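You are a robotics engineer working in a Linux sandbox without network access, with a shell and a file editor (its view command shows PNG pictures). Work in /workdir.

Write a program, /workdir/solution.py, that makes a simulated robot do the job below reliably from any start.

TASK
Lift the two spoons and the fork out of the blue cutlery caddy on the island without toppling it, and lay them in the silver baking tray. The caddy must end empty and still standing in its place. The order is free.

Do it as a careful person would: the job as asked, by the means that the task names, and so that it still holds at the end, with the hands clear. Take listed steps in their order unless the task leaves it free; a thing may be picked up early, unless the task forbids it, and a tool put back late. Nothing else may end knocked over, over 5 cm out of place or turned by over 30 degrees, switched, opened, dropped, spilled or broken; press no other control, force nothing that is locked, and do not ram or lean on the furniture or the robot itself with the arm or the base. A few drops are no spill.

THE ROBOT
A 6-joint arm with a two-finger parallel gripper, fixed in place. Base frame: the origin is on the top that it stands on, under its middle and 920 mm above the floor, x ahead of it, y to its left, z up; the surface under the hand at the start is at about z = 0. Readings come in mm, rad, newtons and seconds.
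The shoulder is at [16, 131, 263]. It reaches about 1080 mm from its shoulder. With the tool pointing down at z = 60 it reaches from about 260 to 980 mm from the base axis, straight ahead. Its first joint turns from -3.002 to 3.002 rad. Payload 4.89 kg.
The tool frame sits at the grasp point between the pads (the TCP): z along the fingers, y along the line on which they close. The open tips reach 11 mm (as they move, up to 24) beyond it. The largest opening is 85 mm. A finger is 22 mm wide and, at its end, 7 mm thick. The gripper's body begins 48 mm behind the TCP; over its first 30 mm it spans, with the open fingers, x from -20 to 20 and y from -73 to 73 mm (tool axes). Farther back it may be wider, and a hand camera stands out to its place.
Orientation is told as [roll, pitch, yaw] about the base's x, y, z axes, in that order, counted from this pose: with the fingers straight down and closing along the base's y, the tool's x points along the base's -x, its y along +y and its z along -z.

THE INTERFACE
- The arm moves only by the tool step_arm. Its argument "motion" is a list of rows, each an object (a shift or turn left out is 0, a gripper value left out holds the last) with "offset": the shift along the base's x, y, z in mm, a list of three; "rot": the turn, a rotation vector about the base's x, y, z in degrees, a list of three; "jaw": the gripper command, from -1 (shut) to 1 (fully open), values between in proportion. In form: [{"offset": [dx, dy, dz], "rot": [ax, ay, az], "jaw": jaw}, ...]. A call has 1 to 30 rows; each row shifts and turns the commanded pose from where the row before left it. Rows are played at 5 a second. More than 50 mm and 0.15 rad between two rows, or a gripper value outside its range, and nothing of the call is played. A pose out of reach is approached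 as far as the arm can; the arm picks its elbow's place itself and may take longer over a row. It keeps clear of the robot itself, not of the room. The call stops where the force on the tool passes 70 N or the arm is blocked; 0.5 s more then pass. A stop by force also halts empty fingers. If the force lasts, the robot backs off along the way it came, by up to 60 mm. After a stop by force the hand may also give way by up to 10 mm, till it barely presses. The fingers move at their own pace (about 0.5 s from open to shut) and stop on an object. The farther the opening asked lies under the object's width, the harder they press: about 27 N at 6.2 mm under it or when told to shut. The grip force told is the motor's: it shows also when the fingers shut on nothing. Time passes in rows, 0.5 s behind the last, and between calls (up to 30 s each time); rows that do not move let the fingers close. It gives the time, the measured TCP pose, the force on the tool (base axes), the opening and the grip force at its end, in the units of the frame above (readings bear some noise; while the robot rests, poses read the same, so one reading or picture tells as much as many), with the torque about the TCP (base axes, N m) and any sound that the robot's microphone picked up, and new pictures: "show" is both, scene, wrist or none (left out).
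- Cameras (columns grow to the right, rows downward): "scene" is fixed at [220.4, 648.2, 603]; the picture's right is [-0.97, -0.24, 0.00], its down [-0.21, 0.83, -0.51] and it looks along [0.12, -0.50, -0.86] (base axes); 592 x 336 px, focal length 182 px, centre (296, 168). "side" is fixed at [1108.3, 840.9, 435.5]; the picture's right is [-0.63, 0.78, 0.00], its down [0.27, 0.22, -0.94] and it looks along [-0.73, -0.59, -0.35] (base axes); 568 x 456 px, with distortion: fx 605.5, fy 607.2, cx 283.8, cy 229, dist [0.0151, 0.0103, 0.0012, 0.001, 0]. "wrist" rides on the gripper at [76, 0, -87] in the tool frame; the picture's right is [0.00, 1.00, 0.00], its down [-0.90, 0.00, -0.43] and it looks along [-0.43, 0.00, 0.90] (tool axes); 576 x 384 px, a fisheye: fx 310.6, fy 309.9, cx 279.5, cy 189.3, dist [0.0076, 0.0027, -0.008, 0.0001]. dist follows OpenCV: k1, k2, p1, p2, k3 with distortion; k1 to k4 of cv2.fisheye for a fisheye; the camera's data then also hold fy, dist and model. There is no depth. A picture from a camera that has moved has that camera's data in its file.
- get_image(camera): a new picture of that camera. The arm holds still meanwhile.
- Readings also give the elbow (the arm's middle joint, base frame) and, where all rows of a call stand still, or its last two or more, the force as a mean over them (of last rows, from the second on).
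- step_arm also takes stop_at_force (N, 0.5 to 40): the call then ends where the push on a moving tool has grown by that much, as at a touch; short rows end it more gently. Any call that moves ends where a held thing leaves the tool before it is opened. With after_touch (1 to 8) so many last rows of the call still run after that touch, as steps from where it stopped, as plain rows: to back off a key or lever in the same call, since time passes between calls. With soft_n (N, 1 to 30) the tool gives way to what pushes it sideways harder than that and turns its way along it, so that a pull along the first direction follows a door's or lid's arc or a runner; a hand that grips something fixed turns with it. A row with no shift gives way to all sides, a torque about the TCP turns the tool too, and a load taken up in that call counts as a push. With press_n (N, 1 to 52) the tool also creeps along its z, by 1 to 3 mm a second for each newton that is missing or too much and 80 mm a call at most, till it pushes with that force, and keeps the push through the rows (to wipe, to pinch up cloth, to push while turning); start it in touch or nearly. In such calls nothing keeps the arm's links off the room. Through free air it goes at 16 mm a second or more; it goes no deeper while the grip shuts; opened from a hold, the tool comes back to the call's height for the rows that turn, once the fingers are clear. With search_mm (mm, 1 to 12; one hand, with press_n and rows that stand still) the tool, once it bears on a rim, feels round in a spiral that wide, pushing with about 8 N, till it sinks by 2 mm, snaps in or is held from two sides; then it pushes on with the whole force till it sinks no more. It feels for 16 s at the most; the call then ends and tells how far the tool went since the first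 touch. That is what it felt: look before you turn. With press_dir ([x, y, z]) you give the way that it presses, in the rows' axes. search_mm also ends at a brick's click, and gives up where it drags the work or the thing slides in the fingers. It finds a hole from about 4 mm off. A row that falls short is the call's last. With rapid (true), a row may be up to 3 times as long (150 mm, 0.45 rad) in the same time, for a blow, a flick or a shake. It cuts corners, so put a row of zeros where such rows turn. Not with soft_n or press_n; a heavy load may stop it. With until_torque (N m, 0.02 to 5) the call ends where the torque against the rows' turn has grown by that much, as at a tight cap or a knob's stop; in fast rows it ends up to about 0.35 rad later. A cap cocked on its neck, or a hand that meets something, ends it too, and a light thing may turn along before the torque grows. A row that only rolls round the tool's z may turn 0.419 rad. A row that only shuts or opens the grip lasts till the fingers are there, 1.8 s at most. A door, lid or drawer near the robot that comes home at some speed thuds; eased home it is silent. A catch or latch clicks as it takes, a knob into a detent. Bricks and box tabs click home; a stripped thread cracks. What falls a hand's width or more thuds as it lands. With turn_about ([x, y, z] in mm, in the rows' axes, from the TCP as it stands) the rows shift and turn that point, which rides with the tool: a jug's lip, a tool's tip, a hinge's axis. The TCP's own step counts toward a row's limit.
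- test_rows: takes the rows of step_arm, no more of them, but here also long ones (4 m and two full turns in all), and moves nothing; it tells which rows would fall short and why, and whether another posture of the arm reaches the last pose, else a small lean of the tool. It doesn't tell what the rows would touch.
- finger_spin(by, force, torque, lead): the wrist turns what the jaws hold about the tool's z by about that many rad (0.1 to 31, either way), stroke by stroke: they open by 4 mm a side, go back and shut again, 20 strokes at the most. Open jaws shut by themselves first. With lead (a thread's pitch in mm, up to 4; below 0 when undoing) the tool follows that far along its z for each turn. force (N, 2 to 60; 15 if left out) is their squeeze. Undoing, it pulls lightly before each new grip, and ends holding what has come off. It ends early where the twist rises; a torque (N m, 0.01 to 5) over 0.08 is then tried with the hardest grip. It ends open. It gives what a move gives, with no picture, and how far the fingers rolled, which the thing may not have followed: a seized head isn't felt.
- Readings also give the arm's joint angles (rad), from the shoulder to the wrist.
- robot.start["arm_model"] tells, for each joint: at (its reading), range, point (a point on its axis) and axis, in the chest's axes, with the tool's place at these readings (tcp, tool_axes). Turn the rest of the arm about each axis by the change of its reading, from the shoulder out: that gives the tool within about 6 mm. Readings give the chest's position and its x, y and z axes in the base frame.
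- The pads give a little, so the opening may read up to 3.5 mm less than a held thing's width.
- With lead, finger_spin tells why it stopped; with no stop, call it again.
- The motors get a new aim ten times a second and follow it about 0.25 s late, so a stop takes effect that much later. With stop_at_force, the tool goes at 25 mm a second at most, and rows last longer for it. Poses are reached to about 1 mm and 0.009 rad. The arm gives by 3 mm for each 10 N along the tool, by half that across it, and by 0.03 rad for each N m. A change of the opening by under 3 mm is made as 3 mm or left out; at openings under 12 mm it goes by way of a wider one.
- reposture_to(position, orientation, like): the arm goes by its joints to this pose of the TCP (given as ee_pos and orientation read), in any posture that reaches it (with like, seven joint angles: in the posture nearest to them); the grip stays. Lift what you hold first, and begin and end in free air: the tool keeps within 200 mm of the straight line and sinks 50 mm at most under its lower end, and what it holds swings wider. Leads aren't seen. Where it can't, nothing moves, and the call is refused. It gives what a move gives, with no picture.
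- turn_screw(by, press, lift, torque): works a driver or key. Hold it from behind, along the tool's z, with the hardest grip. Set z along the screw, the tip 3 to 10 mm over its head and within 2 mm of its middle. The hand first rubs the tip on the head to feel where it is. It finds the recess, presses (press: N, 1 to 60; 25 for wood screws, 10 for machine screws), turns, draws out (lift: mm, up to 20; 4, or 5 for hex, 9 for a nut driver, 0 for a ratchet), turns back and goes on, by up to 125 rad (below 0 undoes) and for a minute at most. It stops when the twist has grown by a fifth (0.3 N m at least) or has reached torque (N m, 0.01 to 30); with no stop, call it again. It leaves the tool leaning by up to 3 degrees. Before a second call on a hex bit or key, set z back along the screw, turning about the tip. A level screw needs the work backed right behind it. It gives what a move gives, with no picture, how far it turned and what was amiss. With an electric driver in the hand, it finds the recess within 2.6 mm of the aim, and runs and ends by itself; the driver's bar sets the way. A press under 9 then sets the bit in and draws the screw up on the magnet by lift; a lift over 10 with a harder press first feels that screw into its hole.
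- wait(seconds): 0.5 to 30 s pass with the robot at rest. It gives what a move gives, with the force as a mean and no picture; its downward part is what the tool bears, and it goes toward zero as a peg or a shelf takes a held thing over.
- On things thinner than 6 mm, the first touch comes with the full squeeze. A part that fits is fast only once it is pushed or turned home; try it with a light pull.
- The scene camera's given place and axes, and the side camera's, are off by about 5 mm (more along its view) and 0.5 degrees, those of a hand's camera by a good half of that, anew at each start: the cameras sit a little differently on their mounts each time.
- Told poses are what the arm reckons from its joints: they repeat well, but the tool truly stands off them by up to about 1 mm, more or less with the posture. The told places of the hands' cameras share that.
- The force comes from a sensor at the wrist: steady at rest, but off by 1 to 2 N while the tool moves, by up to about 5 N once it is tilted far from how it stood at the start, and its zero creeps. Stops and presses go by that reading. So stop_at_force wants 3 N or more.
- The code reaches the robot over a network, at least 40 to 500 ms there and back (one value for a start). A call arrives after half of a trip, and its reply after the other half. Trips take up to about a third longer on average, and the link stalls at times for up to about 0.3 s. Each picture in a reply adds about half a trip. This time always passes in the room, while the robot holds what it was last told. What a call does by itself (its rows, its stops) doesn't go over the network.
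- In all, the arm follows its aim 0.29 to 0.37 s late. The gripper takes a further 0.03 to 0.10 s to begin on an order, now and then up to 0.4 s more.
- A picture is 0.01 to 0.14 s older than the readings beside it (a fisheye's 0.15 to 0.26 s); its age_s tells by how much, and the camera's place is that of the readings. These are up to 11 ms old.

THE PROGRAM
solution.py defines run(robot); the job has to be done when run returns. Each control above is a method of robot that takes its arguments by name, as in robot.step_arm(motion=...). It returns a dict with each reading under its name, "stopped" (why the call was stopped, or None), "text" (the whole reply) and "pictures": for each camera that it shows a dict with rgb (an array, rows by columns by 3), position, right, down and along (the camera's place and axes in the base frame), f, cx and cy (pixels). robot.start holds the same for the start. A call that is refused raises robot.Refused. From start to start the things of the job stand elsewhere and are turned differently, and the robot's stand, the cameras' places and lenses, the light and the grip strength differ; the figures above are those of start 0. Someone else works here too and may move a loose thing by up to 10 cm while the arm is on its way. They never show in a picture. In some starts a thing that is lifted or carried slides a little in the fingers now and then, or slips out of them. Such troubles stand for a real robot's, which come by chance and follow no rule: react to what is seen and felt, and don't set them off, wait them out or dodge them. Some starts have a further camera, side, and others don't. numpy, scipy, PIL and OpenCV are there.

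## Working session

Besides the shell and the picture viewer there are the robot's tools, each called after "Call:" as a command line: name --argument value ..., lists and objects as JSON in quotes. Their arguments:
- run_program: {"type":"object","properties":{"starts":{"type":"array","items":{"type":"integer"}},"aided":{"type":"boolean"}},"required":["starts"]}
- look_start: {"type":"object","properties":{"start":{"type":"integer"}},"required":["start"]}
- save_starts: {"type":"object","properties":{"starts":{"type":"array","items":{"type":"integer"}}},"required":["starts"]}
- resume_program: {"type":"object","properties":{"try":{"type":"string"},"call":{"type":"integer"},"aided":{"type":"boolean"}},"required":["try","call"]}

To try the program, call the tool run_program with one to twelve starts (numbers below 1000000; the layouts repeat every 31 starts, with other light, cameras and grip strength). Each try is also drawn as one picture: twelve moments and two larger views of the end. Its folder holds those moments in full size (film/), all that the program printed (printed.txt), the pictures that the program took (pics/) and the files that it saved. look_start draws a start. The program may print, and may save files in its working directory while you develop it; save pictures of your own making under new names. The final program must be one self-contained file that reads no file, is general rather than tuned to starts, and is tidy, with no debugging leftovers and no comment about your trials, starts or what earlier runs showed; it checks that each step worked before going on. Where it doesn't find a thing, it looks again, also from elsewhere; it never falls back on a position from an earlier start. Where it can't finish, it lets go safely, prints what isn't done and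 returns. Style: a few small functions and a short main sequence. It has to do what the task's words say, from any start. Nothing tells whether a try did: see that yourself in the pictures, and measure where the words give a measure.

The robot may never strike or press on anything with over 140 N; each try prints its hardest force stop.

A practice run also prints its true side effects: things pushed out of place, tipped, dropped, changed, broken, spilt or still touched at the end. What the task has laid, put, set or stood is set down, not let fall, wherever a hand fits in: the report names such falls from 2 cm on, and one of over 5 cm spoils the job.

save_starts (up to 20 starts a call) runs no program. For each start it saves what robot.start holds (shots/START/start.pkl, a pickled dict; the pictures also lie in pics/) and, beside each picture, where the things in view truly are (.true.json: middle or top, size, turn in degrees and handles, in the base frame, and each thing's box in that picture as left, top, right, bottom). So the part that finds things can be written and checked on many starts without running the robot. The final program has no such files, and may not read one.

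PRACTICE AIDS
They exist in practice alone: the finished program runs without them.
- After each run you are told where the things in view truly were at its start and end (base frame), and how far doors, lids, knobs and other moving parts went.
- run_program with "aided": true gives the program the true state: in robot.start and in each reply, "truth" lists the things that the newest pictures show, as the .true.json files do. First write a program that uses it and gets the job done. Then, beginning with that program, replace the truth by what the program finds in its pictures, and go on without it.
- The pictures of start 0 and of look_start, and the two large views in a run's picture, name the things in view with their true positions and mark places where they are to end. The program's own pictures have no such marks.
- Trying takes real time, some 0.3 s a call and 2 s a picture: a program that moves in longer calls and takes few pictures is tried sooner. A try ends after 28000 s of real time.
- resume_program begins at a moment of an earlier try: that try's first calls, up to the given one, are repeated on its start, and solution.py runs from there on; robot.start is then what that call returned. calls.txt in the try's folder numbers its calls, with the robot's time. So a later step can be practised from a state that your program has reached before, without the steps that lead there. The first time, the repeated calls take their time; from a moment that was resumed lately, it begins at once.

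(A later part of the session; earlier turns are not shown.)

Call:
run_program --starts '[1,2,3,5,7,10,11,13,16,18,24,29]' --aided true

```text
start 1: the program ran to its end; ended at 210 s after 139 calls; force stops 0; side effects: none; picture: runs/005_start1/film.png
truly, at the start (base frame, mm): spoon middle [600.0, 399.0, 101.0], turned 93.0 degrees; baking tray middle [235.0, 392.0, 9.0], turned -139.0 degrees; spoon middle [603.0, 337.0, 93.0], turned 93.0 degrees; fork middle [662.0, 306.0, 100.0], turned -88.0 degrees; cutlery caddy middle [631.0, 352.0, 74.0], turned -177.0 degrees; mug middle [310.0, 114.0, 49.0], turned 135.0 degrees
truly, at the end (base frame, mm): spoon middle [265.0, 344.0, 8.0], turned 45.0 degrees; baking tray middle [236.0, 392.0, 9.0], turned -139.0 degrees; spoon middle [185.0, 438.0, 8.0], turned 46.0 degrees; fork middle [224.0, 393.0, 15.0], turned 41.0 degrees; cutlery caddy middle [631.0, 352.0, 74.0], turned -177.0 degrees; mug middle [310.0, 114.0, 49.0], turned 135.0 degrees
, 15.0], 41.0, 90), ('caddy', [631.0, 352.0, 74.0], -177.0, 0), ('mug', [310.0, 114.0, 49.0], 135.0, 0)]
move [631. 352. 270.] err [-0.1 -0.3 -0.3] 0.61 None 184.3 [0.349, 0.461, 0.0, 1.45, 1.906, 1.566, -1.899] [-0.7, 0.0, 0.2] [-0.01, -0.1, -0.02] 85.0 0.1 []
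  T caddy3 [('spoon', [265.0, 344.0, 8.0], 45.0, 0), (' tray', [236.0, 392.0, 9.0], -139.0, 0), ('spoon', [185.0, 438.0, 8.0], 46.0, 0), ('fork', [224.0, 393.0, 15.0], 41.0, 90), ('caddy', [631.0, 352.0, 74.0], -177.0, 0)]
move [631. 352. 270.] err [-0.3 -0.3 -0.1] 0.39 None 189.3 [0.353, 0.459, 0.0, 1.456, 1.911, 1.573, -0.162] [-0.2, 0.2, 0.2] [-0.03, -0.03, -0.01] 85.0 0.1 []
  T caddy3 [('spoon', [265.0, 344.0, 8.0], 45.0, 0), (' tray', [236.0, 392.0, 9.0], -139.0, 0), ('spoon', [185.0, 438.0, 8.0], 46.0, 0), ('fork', [224.0, 393.0, 15.0], 41.0, 90), ('caddy', [631.0, 352.0, 74.0], -177.0, 0)]
move [631. 352. 270.] err [-0.3 -0.1 -0.3] 0.32 None 194.2 [0.351, 0.459, 0.0, 1.454, 1.911, 1.567, 1.59] [0.0, -0.1, 0.3] [0.02, -0.01, -0.02] 85.0 0.2 []
  T caddy3 [('spoon', [265.0, 344.0, 8.0], 45.0, 0), (' tray', [236.0, 392.0, 9.0], -139.0, 0), ('spoon', [185.0, 438.0, 8.0], 46.0, 0), ('fork', [224.0, 393.0, 15.0], 41.0, 90), ('caddy', [631.0, 352.0, 74.0], -177.0, 0)]
move [236. 392. 230.] err [0.2 0.  0.6] 0.44 None 198.4 [0.834, -0.049, 0.0, 2.201, 2.159, 1.574, 1.379] [0.4, -0.1, 0.3] [0.04, 0.06, -0.01] 85.0 0.1 []
  T tray [('spoon', [265.0, 344.0, 8.0], 45.0, 0), (' tray', [236.0, 392.0, 9.0], -139.0, 0), ('spoon', [185.0, 438.0, 8.0], 46.0, 0), ('fork', [224.0, 393.0, 15.0], 41.0, 90), ('caddy', [631.0, 352.0, 74.0], -177.0, 0), ('mug', [310.0, 114.0, 49.0], 135.0, 0)]
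move [236. 392. 230.] err [ 0.1 -0.2  0.2] 0.33 None 203.2 [0.833, -0.047, 0.0, 2.201, 2.161, 1.571, -0.199] [0.3, -0.1, 0.6] [0.03, 0.04, 0.01] 85.0 0.1 []
  T tray [('spoon', [265.0, 344.0, 8.0], 45.0, 0), (' tray', [236.0, 392.0, 9.0], -139.0, 0), ('spoon', [185.0, 438.0, 8.0], 46.0, 0), ('fork', [224.0, 393.0, 15.0], 41.0, 90), ('caddy', [631.0, 352.0, 74.0], -177.0, 0), ('mug', [310.0, 114.0, 49.0], 135.0, 0)]
move [236. 392. 230.] err [ 0.3  0.  -0.1] 0.14 None 207.9 [0.833, -0.044, 0.0, 2.197, 2.152, 1.571, -1.768] [-0.1, -0.1, 0.8] [0.0, -0.01, 0.0] 85.0 0.1 []
  T tray [('spoon', [265.0, 344.0, 8.0], 45.0, 0), (' tray', [236.0, 392.0, 9.0], -139.0, 0), ('spoon', [185.0, 438.0, 8.0], 46.0, 0), ('fork', [224.0, 393.0, 15.0], 41.0, 90), ('caddy', [631.0, 352.0, 74.0], -177.0, 0), ('mug', [310.0, 114.0, 49.0], 135.0, 0)]

start 2: the program ran to its end; ended at 184 s after 139 calls; force stops 0; side effects: none; picture: runs/005_start2/film.png
truly, at the start (base frame, mm): spoon middle [567.0, 235.0, 101.0], turned 93.0 degrees; baking tray middle [231.0, 471.0, 9.0], turned -66.0 degrees; spoon middle [570.0, 173.0, 93.0], turned 93.0 degrees; fork middle [629.0, 142.0, 100.0], turned -88.0 degrees; cutlery caddy middle [598.0, 188.0, 74.0], turned -177.0 degrees
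truly, at the end (base frame, mm): spoon middle [287.0, 483.0, 8.0], turned 119.0 degrees; baking tray middle [231.0, 471.0, 9.0], turned -66.0 degrees; spoon middle [172.0, 437.0, 8.0], turned 120.0 degrees; fork middle [233.0, 459.0, 6.0], turned 117.0 degrees; cutlery caddy middle [598.0, 188.0, 74.0], turned -177.0 degrees
.9 0.0 []
  T away [('spoon', [287.0, 483.0, 8.0], 119.0, 0), (' tray', [231.0, 471.0, 9.0], -66.0, 0), ('spoon', [172.0, 437.0, 8.0], 120.0, 0), ('fork', [233.0, 459.0, 6.0], 117.0, 0), ('caddy', [598.0, 188.0, 74.0], -177.0, 0)]
move [598. 188. 270.] err [ 0.4  0.  -0.1] 0.37 None 161.9 [0.098, 0.236, 0.0, 1.766, 1.997, 1.571, -1.953] [-0.2, 0.2, 0.1] [-0.04, -0.03, 0.01] 85.1 0.0 []
  T caddy3 [('spoon', [287.0, 483.0, 8.0], 119.0, 0), (' tray', [231.0, 471.0, 9.0], -66.0, 0), ('spoon', [172.0, 437.0, 8.0], 120.0, 0), ('fork', [233.0, 459.0, 6.0], 117.0, 0), ('caddy', [598.0, 188.0, 74.0], -177.0, 0)]
move [598. 188. 270.] err [ 0.8  0.  -0.4] 0.22 None 166.4 [0.098, 0.234, 0.0, 1.77, 2.004, 1.567, -0.209] [-0.4, 0.0, 0.0] [0.0, -0.07, 0.01] 85.1 0.2 []
  T caddy3 [('spoon', [287.0, 483.0, 8.0], 119.0, 0), (' tray', [231.0, 471.0, 9.0], -66.0, 0), ('spoon', [172.0, 437.0, 8.0], 120.0, 0), ('fork', [233.0, 459.0, 6.0], 117.0, 0), ('caddy', [598.0, 188.0, 74.0], -177.0, 0)]
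move [598. 188. 270.] err [-0.9  0.2 -0.4] 0.3 None 170.8 [0.099, 0.232, 0.0, 1.772, 2.002, 1.571, 1.543] [0.0, 0.0, -0.6] [0.02, -0.01, 0.01] 85.1 0.1 []
  T caddy3 [('spoon', [287.0, 483.0, 8.0], 119.0, 0), (' tray', [231.0, 471.0, 9.0], -66.0, 0), ('spoon', [172.0, 437.0, 8.0], 120.0, 0), ('fork', [233.0, 459.0, 6.0], 117.0, 0), ('caddy', [598.0, 188.0, 74.0], -177.0, 0)]
move [231. 471. 230.] err [-0.5  0.1  0.4] 0.24 None 174.8 [0.955, 0.126, 0.0, 2.018, 2.143, 1.574, 1.412] [0.2, -0.5, -0.3] [0.09, 0.06, -0.01] 85.1 0.1 []
  T tray [('spoon', [287.0, 483.0, 8.0], 119.0, 0), (' tray', [231.0, 471.0, 9.0], -66.0, 0), ('spoon', [172.0, 437.0, 8.0], 120.0, 0), ('fork', [233.0, 459.0, 6.0], 117.0, 0), ('caddy', [598.0, 188.0, 74.0], -177.0, 0)]
move [231. 471. 230.] err [-0.1 -0.3  0.2] 0.17 None 179.0 [0.951, 0.126, 0.0, 2.019, 2.143, 1.569, -0.168] [0.1, 0.0, 0.2] [0.02, 0.03, 0.03] 85.1 0.0 []
  T tray [('spoon', [287.0, 483.0, 8.0], 119.0, 0), (' tray', [231.0, 471.0, 9.0], -66.0, 0), ('spoon', [172.0, 437.0, 8.0], 120.0, 0), ('fork', [233.0, 459.0, 6.0], 117.0, 0), ('caddy', [598.0, 188.0, 74.0], -177.0, 0)]
move [231. 471. 230.] err [-0.1 -0.1  0. ] 0.22 None 183.2 [0.949, 0.126, 0.0, 2.019, 2.143, 1.567, -1.738] [0.0, -0.3, -0.1] [0.06, 0.02, 0.02] 85.1 0.1 []
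  T tray [('spoon', [287.0, 483.0, 8.0], 119.0, 0), (' tray', [231.0, 471.0, 9.0], -66.0, 0), ('spoon', [172.0, 437.0, 8.0], 120.0, 0), ('fork', [233.0, 459.0, 6.0], 117.0, 0), ('caddy', [598.0, 188.0, 74.0], -177.0, 0)]

start 3: the program ran to its end; ended at 177 s after 139 calls; force stops 0; side effects: none; picture: runs/005_start3/film.png
truly, at the start (base frame, mm): spoon middle [591.0, 259.0, 101.0], turned 93.0 degrees; baking tray middle [357.0, 494.0, 9.0], turned 32.0 degrees; spoon middle [595.0, 197.0, 93.0], turned 93.0 degrees; fork middle [653.0, 166.0, 100.0], turned -88.0 degrees; cutlery caddy middle [622.0, 212.0, 74.0], turned -177.0 degrees; mug middle [301.0, -26.0, 49.0], turned 135.0 degrees
truly, at the end (base frame, mm): spoon middle [382.0, 443.0, 8.0], turned 37.0 degrees; baking tray middle [357.0, 494.0, 9.0], turned 32.0 degrees; spoon middle [315.0, 547.0, 8.0], turned 38.0 degrees; fork middle [349.0, 495.0, 6.0], turned 35.0 degrees; cutlery caddy middle [622.0, 212.0, 74.0], turned -177.0 degrees
 [1.2, 0.1, -0.3] [-0.01, 0.17, 0.03] 23.6 0.0 []
  T away [('spoon', [382.0, 443.0, 8.0], 37.0, 0), (' tray', [357.0, 494.0, 9.0], 32.0, 0), ('spoon', [315.0, 547.0, 8.0], 38.0, 0), ('fork', [349.0, 495.0, 6.0], 35.0, 0), ('caddy', [622.0, 212.0, 74.0], -177.0, 0)]
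move [622. 212. 270.] err [ 0.1 -0.5  0. ] 0.29 None 153.9 [0.134, 0.304, 0.0, 1.677, 1.976, 1.569, -1.939] [0.2, -0.4, 0.5] [0.05, 0.03, 0.01] 85.2 0.1 []
  T caddy3 [('spoon', [382.0, 443.0, 8.0], 37.0, 0), (' tray', [357.0, 494.0, 9.0], 32.0, 0), ('spoon', [315.0, 547.0, 8.0], 38.0, 0), ('fork', [349.0, 495.0, 6.0], 35.0, 0), ('caddy', [622.0, 212.0, 74.0], -177.0, 0)]
move [622. 212. 270.] err [-0.3 -1.  -0.4] 0.31 None 158.2 [0.136, 0.3, 0.0, 1.684, 1.986, 1.576, -0.192] [0.6, -0.8, -0.1] [0.1, 0.09, 0.02] 85.2 0.0 []
  T caddy3 [('spoon', [382.0, 443.0, 8.0], 37.0, 0), (' tray', [357.0, 494.0, 9.0], 32.0, 0), ('spoon', [315.0, 547.0, 8.0], 38.0, 0), ('fork', [349.0, 495.0, 6.0], 35.0, 0), ('caddy', [622.0, 212.0, 74.0], -177.0, 0)]
move [622. 212. 270.] err [-0.2  0.4 -0.8] 0.17 None 162.6 [0.138, 0.302, 0.0, 1.681, 1.984, 1.573, 1.555] [0.6, 0.2, 0.4] [-0.02, 0.09, 0.01] 85.2 0.0 []
  T caddy3 [('spoon', [382.0, 443.0, 8.0], 37.0, 0), (' tray', [357.0, 494.0, 9.0], 32.0, 0), ('spoon', [315.0, 547.0, 8.0], 38.0, 0), ('fork', [349.0, 495.0, 6.0], 35.0, 0), ('caddy', [622.0, 212.0, 74.0], -177.0, 0)]
move [357. 494. 230.] err [1.3 0.3 0. ] 0.39 None 166.9 [0.792, 0.291, 0.0, 1.81, 2.108, 1.569, 1.422] [0.2, -0.4, -0.1] [0.06, 0.02, 0.01] 85.2 0.1 []
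  T tray [('spoon', [382.0, 443.0, 8.0], 37.0, 0), (' tray', [357.0, 494.0, 9.0], 32.0, 0), ('spoon', [315.0, 547.0, 8.0], 38.0, 0), ('fork', [349.0, 495.0, 6.0], 35.0, 0), ('caddy', [622.0, 212.0, 74.0], -177.0, 0)]
move [357. 494. 230.] err [0.2 0.4 0.1] 0.17 None 171.9 [0.794, 0.291, 0.0, 1.808, 2.101, 1.569, -0.15] [0.2, -0.3, -0.1] [0.04, 0.02, 0.01] 85.2 0.0 []
  T tray [('spoon', [382.0, 443.0, 8.0], 37.0, 0), (' tray', [357.0, 494.0, 9.0], 32.0, 0), ('spoon', [315.0, 547.0, 8.0], 38.0, 0), ('fork', [349.0, 495.0, 6.0], 35.0, 0), ('caddy', [622.0, 212.0, 74.0], -177.0, 0)]
move [357. 494. 230.] err [-0.1  0.3  0.1] 0.46 None 176.0 [0.794, 0.291, 0.0, 1.81, 2.103, 1.567, -1.728] [0.4, -0.2, 0.5] [0.03, 0.05, 0.02] 85.2 0.0 []
  T tray [('spoon', [382.0, 443.0, 8.0], 37.0, 0), (' tray', [357.0, 494.0, 9.0], 32.0, 0), ('spoon', [315.0, 547.0, 8.0], 38.0, 0), ('fork', [349.0, 495.0, 6.0], 35.0, 0), ('caddy', [622.0, 212.0, 74.0], -177.0, 0)]

start 5: the program ran to its end; ended at 218 s after 139 calls; force stops 0; side effects: none; picture: runs/005_start5/film.png
truly, at the start (base frame, mm): spoon middle [619.0, 216.0, 101.0], turned 93.0 degrees; baking tray middle [132.0, 385.0, 9.0], turned -103.0 degrees; spoon middle [622.0, 154.0, 93.0], turned 93.0 degrees; fork middle [681.0, 123.0, 100.0], turned -88.0 degrees; cutlery caddy middle [650.0, 169.0, 74.0], turned -177.0 degrees; island top near drawer middle [270.0, 476.0, -130.0], slid to 0.0 (shut 0.0, open 390.0)
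truly, at the end (base frame, mm): spoon middle [185.0, 366.0, 8.0], turned 82.0 degrees; baking tray middle [132.0, 385.0, 9.0], turned -103.0 degrees; spoon middle [65.0, 393.0, 8.0], turned 83.0 degrees; fork middle [127.0, 380.0, 6.0], turned 81.0 degrees; cutlery caddy middle [650.0, 170.0, 74.0], turned -177.0 degrees; island top near drawer middle [270.0, 476.0, -130.0], slid to 0.0 (shut 0.0, open 390.0)
truly, parts that move: island top near drawer slides from 0 (shut) to 390 (open) mm: 0 at the start, 0 to 0 on the way, 0 at the end; island middle near drawer slides from 0 (shut) to 390 (open) mm: 0 at the start, 0 to 0 on the way, 0 at the end
1] [-0.06, 0.18, -0.02] 24.1 0.1 []
  T away [('spoon', [185.0, 366.0, 8.0], 82.0, 0), (' tray', [132.0, 385.0, 9.0], -103.0, 0), ('spoon', [65.0, 393.0, 8.0], 83.0, 0), ('fork', [127.0, 380.0, 6.0], 81.0, 0), ('caddy', [650.0, 170.0, 74.0], -177.0, 0)]
move [650. 170. 270.] err [ 0.4 -0.3  0.4] 0.61 None 189.8 [0.059, 0.335, 0.0, 1.632, 1.958, 1.567, -1.946] [0.1, -0.1, 1.3] [0.0, 0.02, 0.01] 85.3 0.0 []
  T caddy3 [('spoon', [185.0, 366.0, 8.0], 82.0, 0), (' tray', [132.0, 385.0, 9.0], -103.0, 0), ('spoon', [65.0, 393.0, 8.0], 83.0, 0), ('fork', [127.0, 380.0, 6.0], 81.0, 0), ('caddy', [650.0, 170.0, 74.0], -177.0, 0)]
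move [650. 170. 270.] err [ 0.1 -0.1  0.4] 0.17 None 195.0 [0.061, 0.33, 0.0, 1.641, 1.974, 1.573, -0.195] [-0.1, -0.1, 1.1] [0.02, -0.01, 0.01] 85.3 0.3 []
  T caddy3 [('spoon', [185.0, 366.0, 8.0], 82.0, 0), (' tray', [132.0, 385.0, 9.0], -103.0, 0), ('spoon', [65.0, 393.0, 8.0], 83.0, 0), ('fork', [127.0, 380.0, 6.0], 81.0, 0), ('caddy', [650.0, 170.0, 74.0], -177.0, 0)]
move [650. 170. 270.] err [ 0.4 -0.1  0.3] 0.26 None 200.0 [0.061, 0.333, 0.0, 1.635, 1.967, 1.574, 1.552] [0.4, 0.2, 1.1] [-0.03, 0.07, 0.0] 85.3 0.2 []
  T caddy3 [('spoon', [185.0, 366.0, 8.0], 82.0, 0), (' tray', [132.0, 385.0, 9.0], -103.0, 0), ('spoon', [65.0, 393.0, 8.0], 83.0, 0), ('fork', [127.0, 380.0, 6.0], 81.0, 0), ('caddy', [650.0, 170.0, 74.0], -177.0, 0)]
move [132. 385. 230.] err [ 0.2 -0.1  0.2] 0.23 None 206.1 [1.033, -0.147, 0.0, 2.286, 2.138, 1.567, 1.367] [0.8, 0.0, 0.8] [0.02, 0.1, 0.01] 85.3 0.1 []
  T tray [('spoon', [185.0, 366.0, 8.0], 82.0, 0), (' tray', [132.0, 385.0, 9.0], -103.0, 0), ('spoon', [65.0, 393.0, 8.0], 83.0, 0), ('fork', [127.0, 380.0, 6.0], 81.0, 0), ('caddy', [650.0, 170.0, 74.0], -177.0, 0)]
move [132. 385. 230.] err [-0.6  0.5 -0.1] 0.17 None 211.8 [1.038, -0.143, 0.0, 2.285, 2.136, 1.571, -0.202] [0.0, -0.5, 0.7] [0.07, 0.0, 0.01] 85.3 0.0 []
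  T tray [('spoon', [185.0, 366.0, 8.0], 82.0, 0), (' tray', [132.0, 385.0, 9.0], -103.0, 0), ('spoon', [65.0, 393.0, 8.0], 83.0, 0), ('fork', [127.0, 380.0, 6.0], 81.0, 0), ('caddy', [650.0, 170.0, 74.0], -177.0, 0)]
move [132. 385. 230.] err [-0.2  0.3  0.2] 0.4 None 216.5 [1.037, -0.145, 0.0, 2.283, 2.133, 1.569, -1.778] [0.0, -0.3, 1.5] [0.05, 0.01, 0.01] 85.3 0.1 []
  T tray [('spoon', [185.0, 366.0, 8.0], 82.0, 0), (' tray', [132.0, 385.0, 9.0], -103.0, 0), ('spoon', [65.0, 393.0, 8.0], 83.0, 0), ('fork', [127.0, 380.0, 6.0], 81.0, 0), ('caddy', [650.0, 170.0, 74.0], -177.0, 0)]

start 7: the program ran to its end; ended at 202 s after 139 calls; force stops 0; side effects: spoon was dropped, not set down; spoon was let fall 6 cm into its place; picture: runs/005_start7/film.png
truly, at the start (base frame, mm): spoon middle [285.0, 723.0, 101.0], turned 138.0 degrees; baking tray middle [51.0, 693.0, 9.0], turned 91.0 degrees; spoon middle [331.0, 682.0, 93.0], turned 138.0 degrees; fork middle [395.0, 701.0, 100.0], turned -43.0 degrees; cutlery caddy middle [340.0, 712.0, 74.0], turned -132.0 degrees
truly, at the end (base frame, mm): spoon middle [130.0, 691.0, 8.0], turned 74.0 degrees; baking tray middle [51.0, 693.0, 9.0], turned 91.0 degrees; spoon middle [-17.0, 682.0, 8.0], turned 96.0 degrees; fork middle [34.0, 683.0, 6.0], turned 91.0 degrees; cutlery caddy middle [340.0, 712.0, 74.0], turned -132.0 degrees
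.0] [-0.21, 0.17, 0.0] 23.7 0.0 []
  T away [('spoon', [130.0, 691.0, 8.0], 74.0, 0), (' tray', [51.0, 693.0, 9.0], 91.0, 0), ('spoon', [-17.0, 682.0, 8.0], 96.0, 0), ('fork', [34.0, 683.0, 6.0], 91.0, 180), ('caddy', [340.0, 712.0, 74.0], -132.0, 0)]
move [340. 712. 270.] err [ 0.1 -0.3  0.2] 0.31 None 177.3 [1.019, 0.689, 0.0, 1.082, 1.765, 1.571, -1.852] [-0.4, 0.4, 0.0] [-0.06, -0.06, 0.0] 85.3 0.1 []
  T caddy3 [('spoon', [130.0, 691.0, 8.0], 74.0, 0), (' tray', [51.0, 693.0, 9.0], 91.0, 0), ('spoon', [-17.0, 682.0, 8.0], 96.0, 0), ('fork', [34.0, 683.0, 6.0], 91.0, 180), ('caddy', [340.0, 712.0, 74.0], -132.0, 0)]
move [340. 712. 270.] err [-0.2 -0.2  0.1] 0.22 None 182.2 [1.021, 0.686, 0.0, 1.089, 1.777, 1.573, -0.101] [-0.3, 0.2, -0.2] [-0.04, -0.03, -0.01] 85.3 0.1 []
  T caddy3 [('spoon', [130.0, 691.0, 8.0], 74.0, 0), (' tray', [51.0, 693.0, 9.0], 91.0, 0), ('spoon', [-17.0, 682.0, 8.0], 96.0, 0), ('fork', [34.0, 683.0, 6.0], 91.0, 180), ('caddy', [340.0, 712.0, 74.0], -132.0, 0)]
move [340. 712. 270.] err [-0.8  0.4  0.2] 0.43 None 187.2 [1.021, 0.688, 0.0, 1.086, 1.772, 1.573, 1.649] [-0.1, 0.5, -0.2] [-0.06, 0.0, -0.01] 85.3 0.0 []
  T caddy3 [('spoon', [130.0, 691.0, 8.0], 74.0, 0), (' tray', [51.0, 693.0, 9.0], 91.0, 0), ('spoon', [-17.0, 682.0, 8.0], 96.0, 0), ('fork', [34.0, 683.0, 6.0], 91.0, 180), ('caddy', [340.0, 712.0, 74.0], -132.0, 0)]
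move [ 51. 693. 230.] err [-0.7 -0.7  0.1] 0.14 None 190.9 [1.389, 0.541, 0.0, 1.436, 1.979, 1.569, 1.464] [0.9, 0.2, 0.3] [-0.04, 0.13, 0.0] 85.3 0.0 []
  T tray [('spoon', [130.0, 691.0, 8.0], 74.0, 0), (' tray', [51.0, 693.0, 9.0], 91.0, 0), ('spoon', [-17.0, 682.0, 8.0], 96.0, 0), ('fork', [34.0, 683.0, 6.0], 91.0, 180), ('caddy', [340.0, 712.0, 74.0], -132.0, 0)]
move [ 51. 693. 230.] err [-0.2  0.2  0.7] 0.34 None 195.7 [1.389, 0.543, 0.0, 1.433, 1.976, 1.569, -0.115] [0.2, 0.2, 0.1] [-0.01, 0.03, 0.01] 85.3 0.1 []
  T tray [('spoon', [130.0, 691.0, 8.0], 74.0, 0), (' tray', [51.0, 693.0, 9.0], 91.0, 0), ('spoon', [-17.0, 682.0, 8.0], 96.0, 0), ('fork', [34.0, 683.0, 6.0], 91.0, 180), ('caddy', [340.0, 712.0, 74.0], -132.0, 0)]
move [ 51. 693. 230.] err [-0.2  0.  -1.2] 0.29 None 200.5 [1.391, 0.543, 0.0, 1.438, 1.984, 1.574, -1.677] [0.0, 0.3, 0.1] [-0.04, 0.01, 0.01] 85.3 0.0 []
  T tray [('spoon', [130.0, 691.0, 8.0], 74.0, 0), (' tray', [51.0, 693.0, 9.0], 91.0, 0), ('spoon', [-17.0, 682.0, 8.0], 96.0, 0), ('fork', [34.0, 683.0, 6.0], 91.0, 180), ('caddy', [340.0, 712.0, 74.0], -132.0, 0)]

start 10: the program ran to its end; ended at 205 s after 139 calls; force stops 0; side effects: none; picture: runs/005_start10/film.png
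truly, at the start (base frame, mm): spoon middle [697.0, 364.0, 101.0], turned 93.0 degrees; baking tray middle [232.0, 324.0, 9.0], turned -163.0 degrees; spoon middle [700.0, 303.0, 93.0], turned 93.0 degrees; fork middle [758.0, 272.0, 100.0], turned -88.0 degrees; cutlery caddy middle [728.0, 318.0, 74.0], turned -177.0 degrees
truly, at the end (base frame, mm): spoon middle [242.0, 268.0, 8.0], turned 22.0 degrees; baking tray middle [232.0, 324.0, 9.0], turned -163.0 degrees; spoon middle [205.0, 387.0, 8.0], turned 22.0 degrees; fork middle [224.0, 327.0, 6.0], turned 21.0 degrees; cutlery caddy middle [728.0, 318.0, 74.0], turned -177.0 degrees; mug middle [407.0, 80.0, 49.0], turned 135.0 degrees
, [224.0, 327.0, 6.0], 21.0, 0), ('caddy', [728.0, 318.0, 74.0], -177.0, 0), ('mug', [407.0, 80.0, 49.0], 135.0, 0)]
move [728. 318. 270.] err [-0.2 -0.5  0.4] 0.21 None 179.5 [0.262, 0.621, 0.0, 1.196, 1.815, 1.571, -1.892] [-0.3, -0.3, 0.6] [0.04, -0.08, 0.02] 85.2 0.0 []
  T caddy3 [('spoon', [242.0, 268.0, 8.0], 22.0, 0), (' tray', [232.0, 324.0, 9.0], -163.0, 0), ('spoon', [205.0, 387.0, 8.0], 22.0, 0), ('fork', [224.0, 327.0, 6.0], 21.0, 0), ('caddy', [728.0, 318.0, 74.0], -177.0, 0)]
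move [728. 318. 270.] err [-0.3 -0.5  0.3] 0.13 None 184.4 [0.262, 0.621, 0.0, 1.199, 1.82, 1.573, -0.152] [-0.6, -0.2, 0.2] [0.04, -0.11, 0.0] 85.2 0.1 []
  T caddy3 [('spoon', [242.0, 268.0, 8.0], 22.0, 0), (' tray', [232.0, 324.0, 9.0], -163.0, 0), ('spoon', [205.0, 387.0, 8.0], 22.0, 0), ('fork', [224.0, 327.0, 6.0], 21.0, 0), ('caddy', [728.0, 318.0, 74.0], -177.0, 0)]
move [728. 318. 270.] err [-0.2 -0.4  0. ] 0.17 None 189.3 [0.262, 0.623, 0.0, 1.196, 1.815, 1.571, 1.595] [-0.6, -0.3, 0.1] [0.06, -0.11, 0.01] 85.2 0.1 []
  T caddy3 [('spoon', [242.0, 268.0, 8.0], 22.0, 0), (' tray', [232.0, 324.0, 9.0], -163.0, 0), ('spoon', [205.0, 387.0, 8.0], 22.0, 0), ('fork', [224.0, 327.0, 6.0], 21.0, 0), ('caddy', [728.0, 318.0, 74.0], -177.0, 0)]
move [232. 324. 230.] err [ 0.5 -1.3  0.8] 0.68 None 194.0 [0.709, -0.227, 0.0, 2.347, 2.133, 1.576, 1.333] [0.3, -0.5, 0.3] [0.11, 0.04, 0.01] 85.2 0.0 []
  T tray [('spoon', [242.0, 268.0, 8.0], 22.0, 0), (' tray', [232.0, 324.0, 9.0], -163.0, 0), ('spoon', [205.0, 387.0, 8.0], 22.0, 0), ('fork', [224.0, 327.0, 6.0], 21.0, 0), ('caddy', [728.0, 318.0, 74.0], -177.0, 0), ('mug', [407.0, 80.0, 49.0], 135.0, 0)]
move [232. 324. 230.] err [ 0.6  0.1 -0.2] 0.25 None 198.7 [0.709, -0.216, 0.0, 2.34, 2.122, 1.573, -0.243] [-0.4, -0.2, 0.6] [0.03, -0.09, 0.01] 85.2 0.0 []
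  T tray [('spoon', [242.0, 268.0, 8.0], 22.0, 0), (' tray', [232.0, 324.0, 9.0], -163.0, 0), ('spoon', [205.0, 387.0, 8.0], 22.0, 0), ('fork', [224.0, 327.0, 6.0], 21.0, 0), ('caddy', [728.0, 318.0, 74.0], -177.0, 0), ('mug', [407.0, 80.0, 49.0], 135.0, 0)]
move [232. 324. 230.] err [ 0.1  0.4 -0.6] 0.3 None 203.4 [0.712, -0.216, 0.0, 2.342, 2.126, 1.574, -1.812] [-0.2, -0.4, 0.2] [0.07, -0.05, 0.01] 85.2 0.1 []
  T tray [('spoon', [242.0, 268.0, 8.0], 22.0, 0), (' tray', [232.0, 324.0, 9.0], -163.0, 0), ('spoon', [205.0, 387.0, 8.0], 22.0, 0), ('fork', [224.0, 327.0, 6.0], 21.0, 0), ('caddy', [728.0, 318.0, 74.0], -177.0, 0), ('mug', [407.0, 80.0, 49.0], 135.0, 0)]

start 11: the program ran to its end; ended at 201 s after 139 calls; force stops 0; side effects: none; picture: runs/005_start11/film.png
truly, at the start (base frame, mm): spoon middle [627.0, -285.0, 101.0], turned 48.0 degrees; baking tray middle [379.0, 78.0, 9.0], turned -23.0 degrees; spoon middle [586.0, -331.0, 93.0], turned 48.0 degrees; fork middle [605.0, -394.0, 100.0], turned -133.0 degrees; cutlery caddy middle [616.0, -340.0, 74.0], turned 138.0 degrees
truly, at the end (base frame, mm): spoon middle [351.0, 30.0, 8.0], turned -18.0 degrees; baking tray middle [379.0, 78.0, 9.0], turned -23.0 degrees; spoon middle [400.0, 143.0, 8.0], turned -18.0 degrees; fork middle [375.0, 85.0, 6.0], turned -19.0 degrees; cutlery caddy middle [616.0, -340.0, 74.0], turned 138.0 degrees; mug middle [221.0, -281.0, 49.0], turned 90.0 degrees
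 [400.0, 143.0, 8.0], -18.0, 0), ('fork', [375.0, 85.0, 6.0], -19.0, 0), ('caddy', [616.0, -340.0, 74.0], 138.0, 0)]
move [ 616. -340.  270.] err [-0.3 -0.8  0.6] 0.31 None 176.1 [-0.757, 0.417, 0.0, 1.513, 1.927, 1.573, -1.997] [0.0, 1.0, 0.7] [-0.16, 0.03, 0.02] 85.3 0.1 []
  T caddy3 [('spoon', [351.0, 30.0, 8.0], -18.0, 0), (' tray', [379.0, 78.0, 9.0], -23.0, 0), ('spoon', [400.0, 143.0, 8.0], -18.0, 0), ('fork', [375.0, 85.0, 6.0], -19.0, 0), ('caddy', [616.0, -340.0, 74.0], 138.0, 0)]
move [ 616. -340.  270.] err [ 0.1  0.  -0.1] 0.25 None 180.9 [-0.756, 0.415, 0.0, 1.522, 1.939, 1.573, -0.255] [0.4, 0.7, 0.7] [-0.12, 0.07, 0.01] 85.3 0.1 []
  T caddy3 [('spoon', [351.0, 30.0, 8.0], -18.0, 0), (' tray', [379.0, 78.0, 9.0], -23.0, 0), ('spoon', [400.0, 143.0, 8.0], -18.0, 0), ('fork', [375.0, 85.0, 6.0], -19.0, 0), ('caddy', [616.0, -340.0, 74.0], 138.0, 0)]
move [ 616. -340.  270.] err [ 0.4 -0.3  0. ] 0.4 None 185.7 [-0.754, 0.419, 0.0, 1.515, 1.932, 1.574, 1.501] [0.2, 1.2, 0.7] [-0.17, 0.05, 0.01] 85.3 0.0 []
  T caddy3 [('spoon', [351.0, 30.0, 8.0], -18.0, 0), (' tray', [379.0, 78.0, 9.0], -23.0, 0), ('spoon', [400.0, 143.0, 8.0], -18.0, 0), ('fork', [375.0, 85.0, 6.0], -19.0, 0), ('caddy', [616.0, -340.0, 74.0], 138.0, 0)]
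move [379.  78. 230.] err [-1.6 -0.3  0.7] 0.41 None 190.2 [-0.188, -0.351, 0.0, 2.428, 2.079, 1.564, 1.18] [0.1, 0.6, 0.9] [-0.09, 0.03, 0.0] 85.3 0.0 []
  T tray [('spoon', [351.0, 30.0, 8.0], -18.0, 0), (' tray', [379.0, 78.0, 9.0], -23.0, 0), ('spoon', [400.0, 143.0, 8.0], -18.0, 0), ('fork', [375.0, 85.0, 6.0], -19.0, 0), ('caddy', [616.0, -340.0, 74.0], 138.0, 0), ('mug', [221.0, -281.0, 49.0], 90.0, 0)]
move [379.  78. 230.] err [ 0.6 -0.6 -0.3] 0.31 None 194.8 [-0.18, -0.34, 0.0, 2.424, 2.086, 1.574, -0.38] [0.0, 1.0, 0.6] [-0.15, 0.02, 0.01] 85.3 0.1 []
  T tray [('spoon', [351.0, 30.0, 8.0], -18.0, 0), (' tray', [379.0, 78.0, 9.0], -23.0, 0), ('spoon', [400.0, 143.0, 8.0], -18.0, 0), ('fork', [375.0, 85.0, 6.0], -19.0, 0), ('caddy', [616.0, -340.0, 74.0], 138.0, 0), ('mug', [221.0, -281.0, 49.0], 90.0, 0)]
move [379.  78. 230.] err [-0.5 -0.3 -0.6] 0.39 None 199.5 [-0.183, -0.344, 0.0, 2.426, 2.084, 1.567, -1.962] [-0.2, 0.0, 0.0] [-0.02, 0.0, 0.02] 85.3 0.1 []
  T tray [('spoon', [351.0, 30.0, 8.0], -18.0, 0), (' tray', [379.0, 78.0, 9.0], -23.0, 0), ('spoon', [400.0, 143.0, 8.0], -18.0, 0), ('fork', [375.0, 85.0, 6.0], -19.0, 0), ('caddy', [616.0, -340.0, 74.0], 138.0, 0), ('mug', [221.0, -281.0, 49.0], 90.0, 0)]

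start 13: the program ran to its end; ended at 200 s after 140 calls; force stops 0; side effects: none; picture: runs/005_start13/film.png
truly, at the start (base frame, mm): spoon middle [756.0, 30.0, 101.0], turned 48.0 degrees; baking tray middle [331.0, 342.0, 9.0], turned -120.0 degrees; spoon middle [715.0, -16.0, 93.0], turned 48.0 degrees; fork middle [734.0, -79.0, 100.0], turned -133.0 degrees; cutlery caddy middle [745.0, -25.0, 74.0], turned 138.0 degrees; mug middle [350.0, 34.0, 49.0], turned 90.0 degrees
truly, at the end (base frame, mm): spoon middle [372.0, 304.0, 8.0], turned 64.0 degrees; baking tray middle [331.0, 342.0, 9.0], turned -120.0 degrees; spoon middle [265.0, 368.0, 8.0], turned 64.0 degrees; fork middle [332.0, 332.0, 6.0], turned 57.0 degrees; cutlery caddy middle [745.0, -25.0, 74.0], turned 138.0 degrees; mug middle [350.0, 34.0, 49.0], turned 90.0 degrees; island top far drawer middle [130.0, 396.0, -130.0], slid to 0.0 (shut 0.0, open 390.0); island top near drawer middle [577.0, 396.0, -130.0], slid to 0.0 (shut 0.0, open 390.0)
truly, parts that move: island top near drawer slides from 0 (shut) to 390 (open) mm: 0 at the start, 0 to 0 on the way, 0 at the end; island top far drawer slides from 0 (shut) to 390 (open) mm: 0 at the start, 0 to 0 on the way, 0 at the end; island middle near drawer slides from 0 (shut) to 390 (open) mm: 0 at the start, 0 to 0 on the way, 0 at the end; island middle far drawer slides from 0 (shut) to 390 (open) mm: 0 at the start, 0 to 0 on the way, 0 at the end
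0, 0), ('fork', [332.0, 332.0, 6.0], 57.0, 0), ('caddy', [745.0, -25.0, 74.0], 138.0, 0), ('mug', [350.0, 34.0, 49.0], 90.0, 0)]
move [745. -25. 270.] err [-0.4 -0.5 -0.9] 0.19 None 175.4 [-0.234, 0.494, 0.0, 1.405, 1.897, 1.569, -1.944] [0.2, 0.2, -0.6] [-0.02, 0.06, -0.01] 85.1 0.1 []
  T caddy3 [('spoon', [372.0, 304.0, 8.0], 64.0, 0), (' tray', [331.0, 342.0, 9.0], -120.0, 0), ('spoon', [265.0, 368.0, 8.0], 64.0, 0), ('fork', [332.0, 332.0, 6.0], 57.0, 0), ('caddy', [745.0, -25.0, 74.0], 138.0, 0)]
move [745. -25. 270.] err [-0.2 -0.5  0.5] 0.29 None 180.1 [-0.232, 0.492, 0.0, 1.403, 1.894, 1.574, -0.202] [0.0, 0.1, -0.6] [-0.01, 0.03, 0.02] 85.1 0.0 []
  T caddy3 [('spoon', [372.0, 304.0, 8.0], 64.0, 0), (' tray', [331.0, 342.0, 9.0], -120.0, 0), ('spoon', [265.0, 368.0, 8.0], 64.0, 0), ('fork', [332.0, 332.0, 6.0], 57.0, 0), ('caddy', [745.0, -25.0, 74.0], 138.0, 0)]
move [745. -25. 270.] err [-0.2 -0.5  0.3] 0.32 None 184.8 [-0.234, 0.49, 0.0, 1.405, 1.895, 1.569, 1.548] [0.3, 0.5, -0.3] [-0.07, 0.05, -0.01] 85.1 0.1 []
  T caddy3 [('spoon', [372.0, 304.0, 8.0], 64.0, 0), (' tray', [331.0, 342.0, 9.0], -120.0, 0), ('spoon', [265.0, 368.0, 8.0], 64.0, 0), ('fork', [332.0, 332.0, 6.0], 57.0, 0), ('caddy', [745.0, -25.0, 74.0], 138.0, 0)]
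move [331. 342. 230.] err [ 0.4  0.3 -0.2] 0.46 None 189.7 [0.59, -0.028, 0.0, 2.185, 2.162, 1.574, 1.365] [0.5, -0.2, -0.2] [0.07, 0.08, 0.0] 85.1 0.0 []
  T tray [('spoon', [372.0, 304.0, 8.0], 64.0, 0), (' tray', [331.0, 342.0, 9.0], -120.0, 0), ('spoon', [265.0, 368.0, 8.0], 64.0, 0), ('fork', [332.0, 332.0, 6.0], 57.0, 0), ('caddy', [745.0, -25.0, 74.0], 138.0, 0), ('mug', [350.0, 34.0, 49.0], 90.0, 0)]
move [331. 342. 230.] err [-0.9  0.7 -0.1] 0.09 None 194.2 [0.59, -0.028, 0.0, 2.182, 2.154, 1.569, -0.213] [0.5, -0.7, 0.4] [0.1, 0.08, 0.0] 85.1 0.1 []
  T tray [('spoon', [372.0, 304.0, 8.0], 64.0, 0), (' tray', [331.0, 342.0, 9.0], -120.0, 0), ('spoon', [265.0, 368.0, 8.0], 64.0, 0), ('fork', [332.0, 332.0, 6.0], 57.0, 0), ('caddy', [745.0, -25.0, 74.0], 138.0, 0), ('mug', [350.0, 34.0, 49.0], 90.0, 0)]
move [331. 342. 230.] err [ 0.8 -0.5  0. ] 0.55 None 198.8 [0.585, -0.03, 0.0, 2.185, 2.157, 1.567, -1.796] [0.5, -0.3, -0.1] [0.05, 0.09, 0.01] 85.1 0.0 []
  T tray [('spoon', [372.0, 304.0, 8.0], 64.0, 0), (' tray', [331.0, 342.0, 9.0], -120.0, 0), ('spoon', [265.0, 368.0, 8.0], 64.0, 0), ('fork', [332.0, 332.0, 6.0], 57.0, 0), ('caddy', [745.0, -25.0, 74.0], 138.0, 0), ('mug', [350.0, 34.0, 49.0], 90.0, 0)]

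start 16: the program ran to its end; ended at 212 s after 139 calls; force stops 0; side effects: none; picture: runs/005_start16/film.png
truly, at the start (base frame, mm): spoon middle [616.0, -235.0, 101.0], turned 48.0 degrees; baking tray middle [294.0, 150.0, 9.0], turned -102.0 degrees; spoon middle [575.0, -281.0, 93.0], turned 48.0 degrees; fork middle [594.0, -344.0, 100.0], turned -133.0 degrees; cutlery caddy middle [605.0, -290.0, 74.0], turned 138.0 degrees; mug middle [210.0, -231.0, 49.0], turned 90.0 degrees
truly, at the end (base frame, mm): spoon middle [348.0, 131.0, 8.0], turned 84.0 degrees; baking tray middle [294.0, 150.0, 9.0], turned -102.0 degrees; spoon middle [226.0, 157.0, 8.0], turned 83.0 degrees; fork middle [287.0, 144.0, 6.0], turned 82.0 degrees; cutlery caddy middle [605.0, -290.0, 74.0], turned 138.0 degrees; island top far drawer middle [130.0, 196.0, -130.0], slid to 0.0 (shut 0.0, open 390.0); mug middle [210.0, -231.0, 49.0], turned 90.0 degrees
truly, parts that move: island top near drawer slides from 0 (shut) to 390 (open) mm: 0 at the start, 0 to 0 on the way, 0 at the end; island top far drawer slides from 0 (shut) to 390 (open) mm: 0 at the start, 0 to 0 on the way, 0 at the end; island middle near drawer slides from 0 (shut) to 390 (open) mm: 0 at the start, 0 to 0 on the way, 0 at the end; island middle far drawer slides from 0 (shut) to 390 (open) mm: 0 at the start, 0 to 0 on the way, 0 at the end
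spoon', [226.0, 157.0, 8.0], 83.0, 0), ('fork', [287.0, 144.0, 6.0], 82.0, 0), ('caddy', [605.0, -290.0, 74.0], 138.0, 0)]
move [ 605. -290.  270.] err [ 0.5 -0.1  0.5] 0.35 None 185.2 [-0.707, 0.34, 0.0, 1.627, 1.967, 1.573, -2.0] [0.6, 0.0, -0.2] [-0.01, 0.1, 0.0] 84.8 0.1 []
  T caddy3 [('spoon', [348.0, 131.0, 8.0], 84.0, 0), (' tray', [294.0, 150.0, 9.0], -102.0, 0), ('spoon', [226.0, 157.0, 8.0], 83.0, 0), ('fork', [287.0, 144.0, 6.0], 82.0, 0), ('caddy', [605.0, -290.0, 74.0], 138.0, 0)]
move [ 605. -290.  270.] err [0.5 1.2 0.3] 0.16 None 190.2 [-0.705, 0.339, 0.0, 1.627, 1.965, 1.573, -0.257] [0.6, 0.1, -0.3] [0.0, 0.08, 0.0] 84.8 0.1 []
  T caddy3 [('spoon', [348.0, 131.0, 8.0], 84.0, 0), (' tray', [294.0, 150.0, 9.0], -102.0, 0), ('spoon', [226.0, 157.0, 8.0], 83.0, 0), ('fork', [287.0, 144.0, 6.0], 82.0, 0), ('caddy', [605.0, -290.0, 74.0], 138.0, 0)]
move [ 605. -290.  270.] err [ 0.2 -0.4  0.6] 0.18 None 195.2 [-0.707, 0.34, 0.0, 1.625, 1.963, 1.573, 1.482] [0.7, 0.3, -0.6] [-0.03, 0.11, 0.0] 84.8 0.1 []
  T caddy3 [('spoon', [348.0, 131.0, 8.0], 84.0, 0), (' tray', [294.0, 150.0, 9.0], -102.0, 0), ('spoon', [226.0, 157.0, 8.0], 83.0, 0), ('fork', [287.0, 144.0, 6.0], 82.0, 0), ('caddy', [605.0, -290.0, 74.0], 138.0, 0)]
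move [294. 150. 230.] err [ 0.9 -0.7  0.4] 0.24 None 201.3 [0.066, -0.532, 0.0, 2.515, 1.986, 1.573, 1.168] [0.4, -0.6, 0.4] [0.1, 0.04, 0.02] 84.8 0.1 []
  T tray [('spoon', [348.0, 131.0, 8.0], 84.0, 0), (' tray', [294.0, 150.0, 9.0], -102.0, 0), ('spoon', [226.0, 157.0, 8.0], 83.0, 0), ('fork', [287.0, 144.0, 6.0], 82.0, 0), ('caddy', [605.0, -290.0, 74.0], 138.0, 0), ('mug', [210.0, -231.0, 49.0], 90.0, 0)]
move [294. 150. 230.] err [-0.2  0.5 -0.1] 0.18 None 206.1 [0.07, -0.532, 0.0, 2.515, 1.984, 1.571, -0.405] [0.2, 0.1, 0.3] [0.0, 0.02, 0.01] 84.8 0.1 []
  T tray [('spoon', [348.0, 131.0, 8.0], 84.0, 0), (' tray', [294.0, 150.0, 9.0], -102.0, 0), ('spoon', [226.0, 157.0, 8.0], 83.0, 0), ('fork', [287.0, 144.0, 6.0], 82.0, 0), ('caddy', [605.0, -290.0, 74.0], 138.0, 0), ('mug', [210.0, -231.0, 49.0], 90.0, 0)]
move [294. 150. 230.] err [ 0.   0.6 -0.3] 0.22 None 210.8 [0.07, -0.529, 0.0, 2.515, 1.983, 1.571, -1.972] [0.5, -0.1, -0.1] [0.03, 0.08, 0.0] 84.8 0.0 []
  T tray [('spoon', [348.0, 131.0, 8.0], 84.0, 0), (' tray', [294.0, 150.0, 9.0], -102.0, 0), ('spoon', [226.0, 157.0, 8.0], 83.0, 0), ('fork', [287.0, 144.0, 6.0], 82.0, 0), ('caddy', [605.0, -290.0, 74.0], 138.0, 0), ('mug', [210.0, -231.0, 49.0], 90.0, 0)]

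start 18: the program ran to its end; ended at 285 s after 155 calls; force stops 0; side effects: none; picture: runs/005_start18/film.png
truly, at the start (base frame, mm): spoon middle [535.0, 57.0, 101.0], turned 138.0 degrees; baking tray middle [264.0, -354.0, 9.0], turned 74.0 degrees; spoon middle [581.0, 16.0, 93.0], turned 138.0 degrees; fork middle [644.0, 35.0, 100.0], turned -43.0 degrees; cutlery caddy middle [590.0, 46.0, 74.0], turned -132.0 degrees; mug middle [531.0, -349.0, 49.0], turned 180.0 degrees
truly, at the end (base frame, mm): spoon middle [211.0, -327.0, 8.0], turned -98.0 degrees; baking tray middle [264.0, -354.0, 9.0], turned 74.0 degrees; spoon middle [219.0, -330.0, 14.0], turned -104.0 degrees; fork middle [321.0, -362.0, 6.0], turned -108.0 degrees; cutlery caddy middle [590.0, 46.0, 74.0], turned -132.0 degrees; mug middle [531.0, -349.0, 49.0], turned 180.0 degrees
asked; the commanded pose now lies on the row's line, as far along as the tool got
  T down [('spoon', [212.0, -328.0, 9.0], -99.0, 11), (' tray', [264.0, -354.0, 9.0], 74.0, 0), ('spoon', [212.0, -327.0, 23.0], -110.0, 71), ('fork', [321.0, -362.0, 6.0], -108.0, 0), ('caddy', [590.0, 46.0, 74.0], -132.0, 0), ('mug', [531.0, -349.0, 49.0], 180.0, 0)]
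move [ 184. -400.   40.] err [-0.2  0.8 -0.3] 0.59 None 263.0 [-1.789, 0.574, 0.0, 2.033, 1.927, 1.264, -0.18] [0.6, -1.9, 2.4] [0.09, 0.24, 0.21] 23.7 0.0 []
  T open [('spoon', [211.0, -327.0, 8.0], -98.0, 3), (' tray', [264.0, -354.0, 9.0], 74.0, 0), ('spoon', [213.0, -329.0, 15.0], -106.0, 20), ('fork', [321.0, -362.0, 6.0], -108.0, 0), ('caddy', [590.0, 46.0, 74.0], -132.0, 0), ('mug', [531.0, -349.0, 49.0], 180.0, 0)]
move [ 184. -400.  207.] err [-0.4  0.3  0.6] 0.54 None 266.9 [-1.791, 0.253, 0.0, 1.923, 1.506, 1.264, -0.168] [0.5, -1.5, 2.4] [0.0, 0.24, 0.17] 23.7 0.1 []
  T away [('spoon', [211.0, -327.0, 8.0], -98.0, 0), (' tray', [264.0, -354.0, 9.0], 74.0, 0), ('spoon', [219.0, -330.0, 14.0], -104.0, 4), ('fork', [321.0, -362.0, 6.0], -108.0, 0), ('caddy', [590.0, 46.0, 74.0], -132.0, 0), ('mug', [531.0, -349.0, 49.0], 180.0, 0)]
move [ 264. -354.  230.] err [-0.2 -0.1 -0.4] 0.2 None 272.2 [-1.382, -0.101, 0.0, 2.251, 2.154, 1.571, 1.117] [-0.5, 0.1, -0.2] [-0.03, -0.07, 0.0] 85.3 0.0 []
  T tray [('spoon', [211.0, -327.0, 8.0], -98.0, 0), (' tray', [264.0, -354.0, 9.0], 74.0, 0), ('spoon', [219.0, -330.0, 14.0], -104.0, 4), ('fork', [321.0, -362.0, 6.0], -108.0, 0), ('caddy', [590.0, 46.0, 74.0], -132.0, 0), ('mug', [531.0, -349.0, 49.0], 180.0, 0)]
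move [ 264. -354.  230.] err [-0.3 -0.1 -0.5] 0.11 None 277.7 [-1.382, -0.099, 0.0, 2.248, 2.149, 1.571, -0.452] [-0.5, 0.1, -0.1] [0.0, -0.07, -0.02] 85.3 0.1 []
  T tray [('spoon', [211.0, -327.0, 8.0], -98.0, 0), (' tray', [264.0, -354.0, 9.0], 74.0, 0), ('spoon', [219.0, -330.0, 14.0], -104.0, 4), ('fork', [321.0, -362.0, 6.0], -108.0, 0), ('caddy', [590.0, 46.0, 74.0], -132.0, 0), ('mug', [531.0, -349.0, 49.0], 180.0, 0)]
move [ 264. -354.  230.] err [-0.1 -0.2 -0.8] 0.17 None 283.3 [-1.381, -0.098, 0.0, 2.248, 2.149, 1.573, -2.023] [-0.3, -0.2, -0.2] [0.03, -0.03, 0.02] 85.3 0.0 []
  T tray [('spoon', [211.0, -327.0, 8.0], -98.0, 0), (' tray', [264.0, -354.0, 9.0], 74.0, 0), ('spoon', [219.0, -330.0, 14.0], -104.0, 4), ('fork', [321.0, -362.0, 6.0], -108.0, 0), ('caddy', [590.0, 46.0, 74.0], -132.0, 0), ('mug', [531.0, -349.0, 49.0], 180.0, 0)]

start 24: the program ran to its end; ended at 189 s after 139 calls; force stops 0; side effects: none; picture: runs/005_start24/film.png
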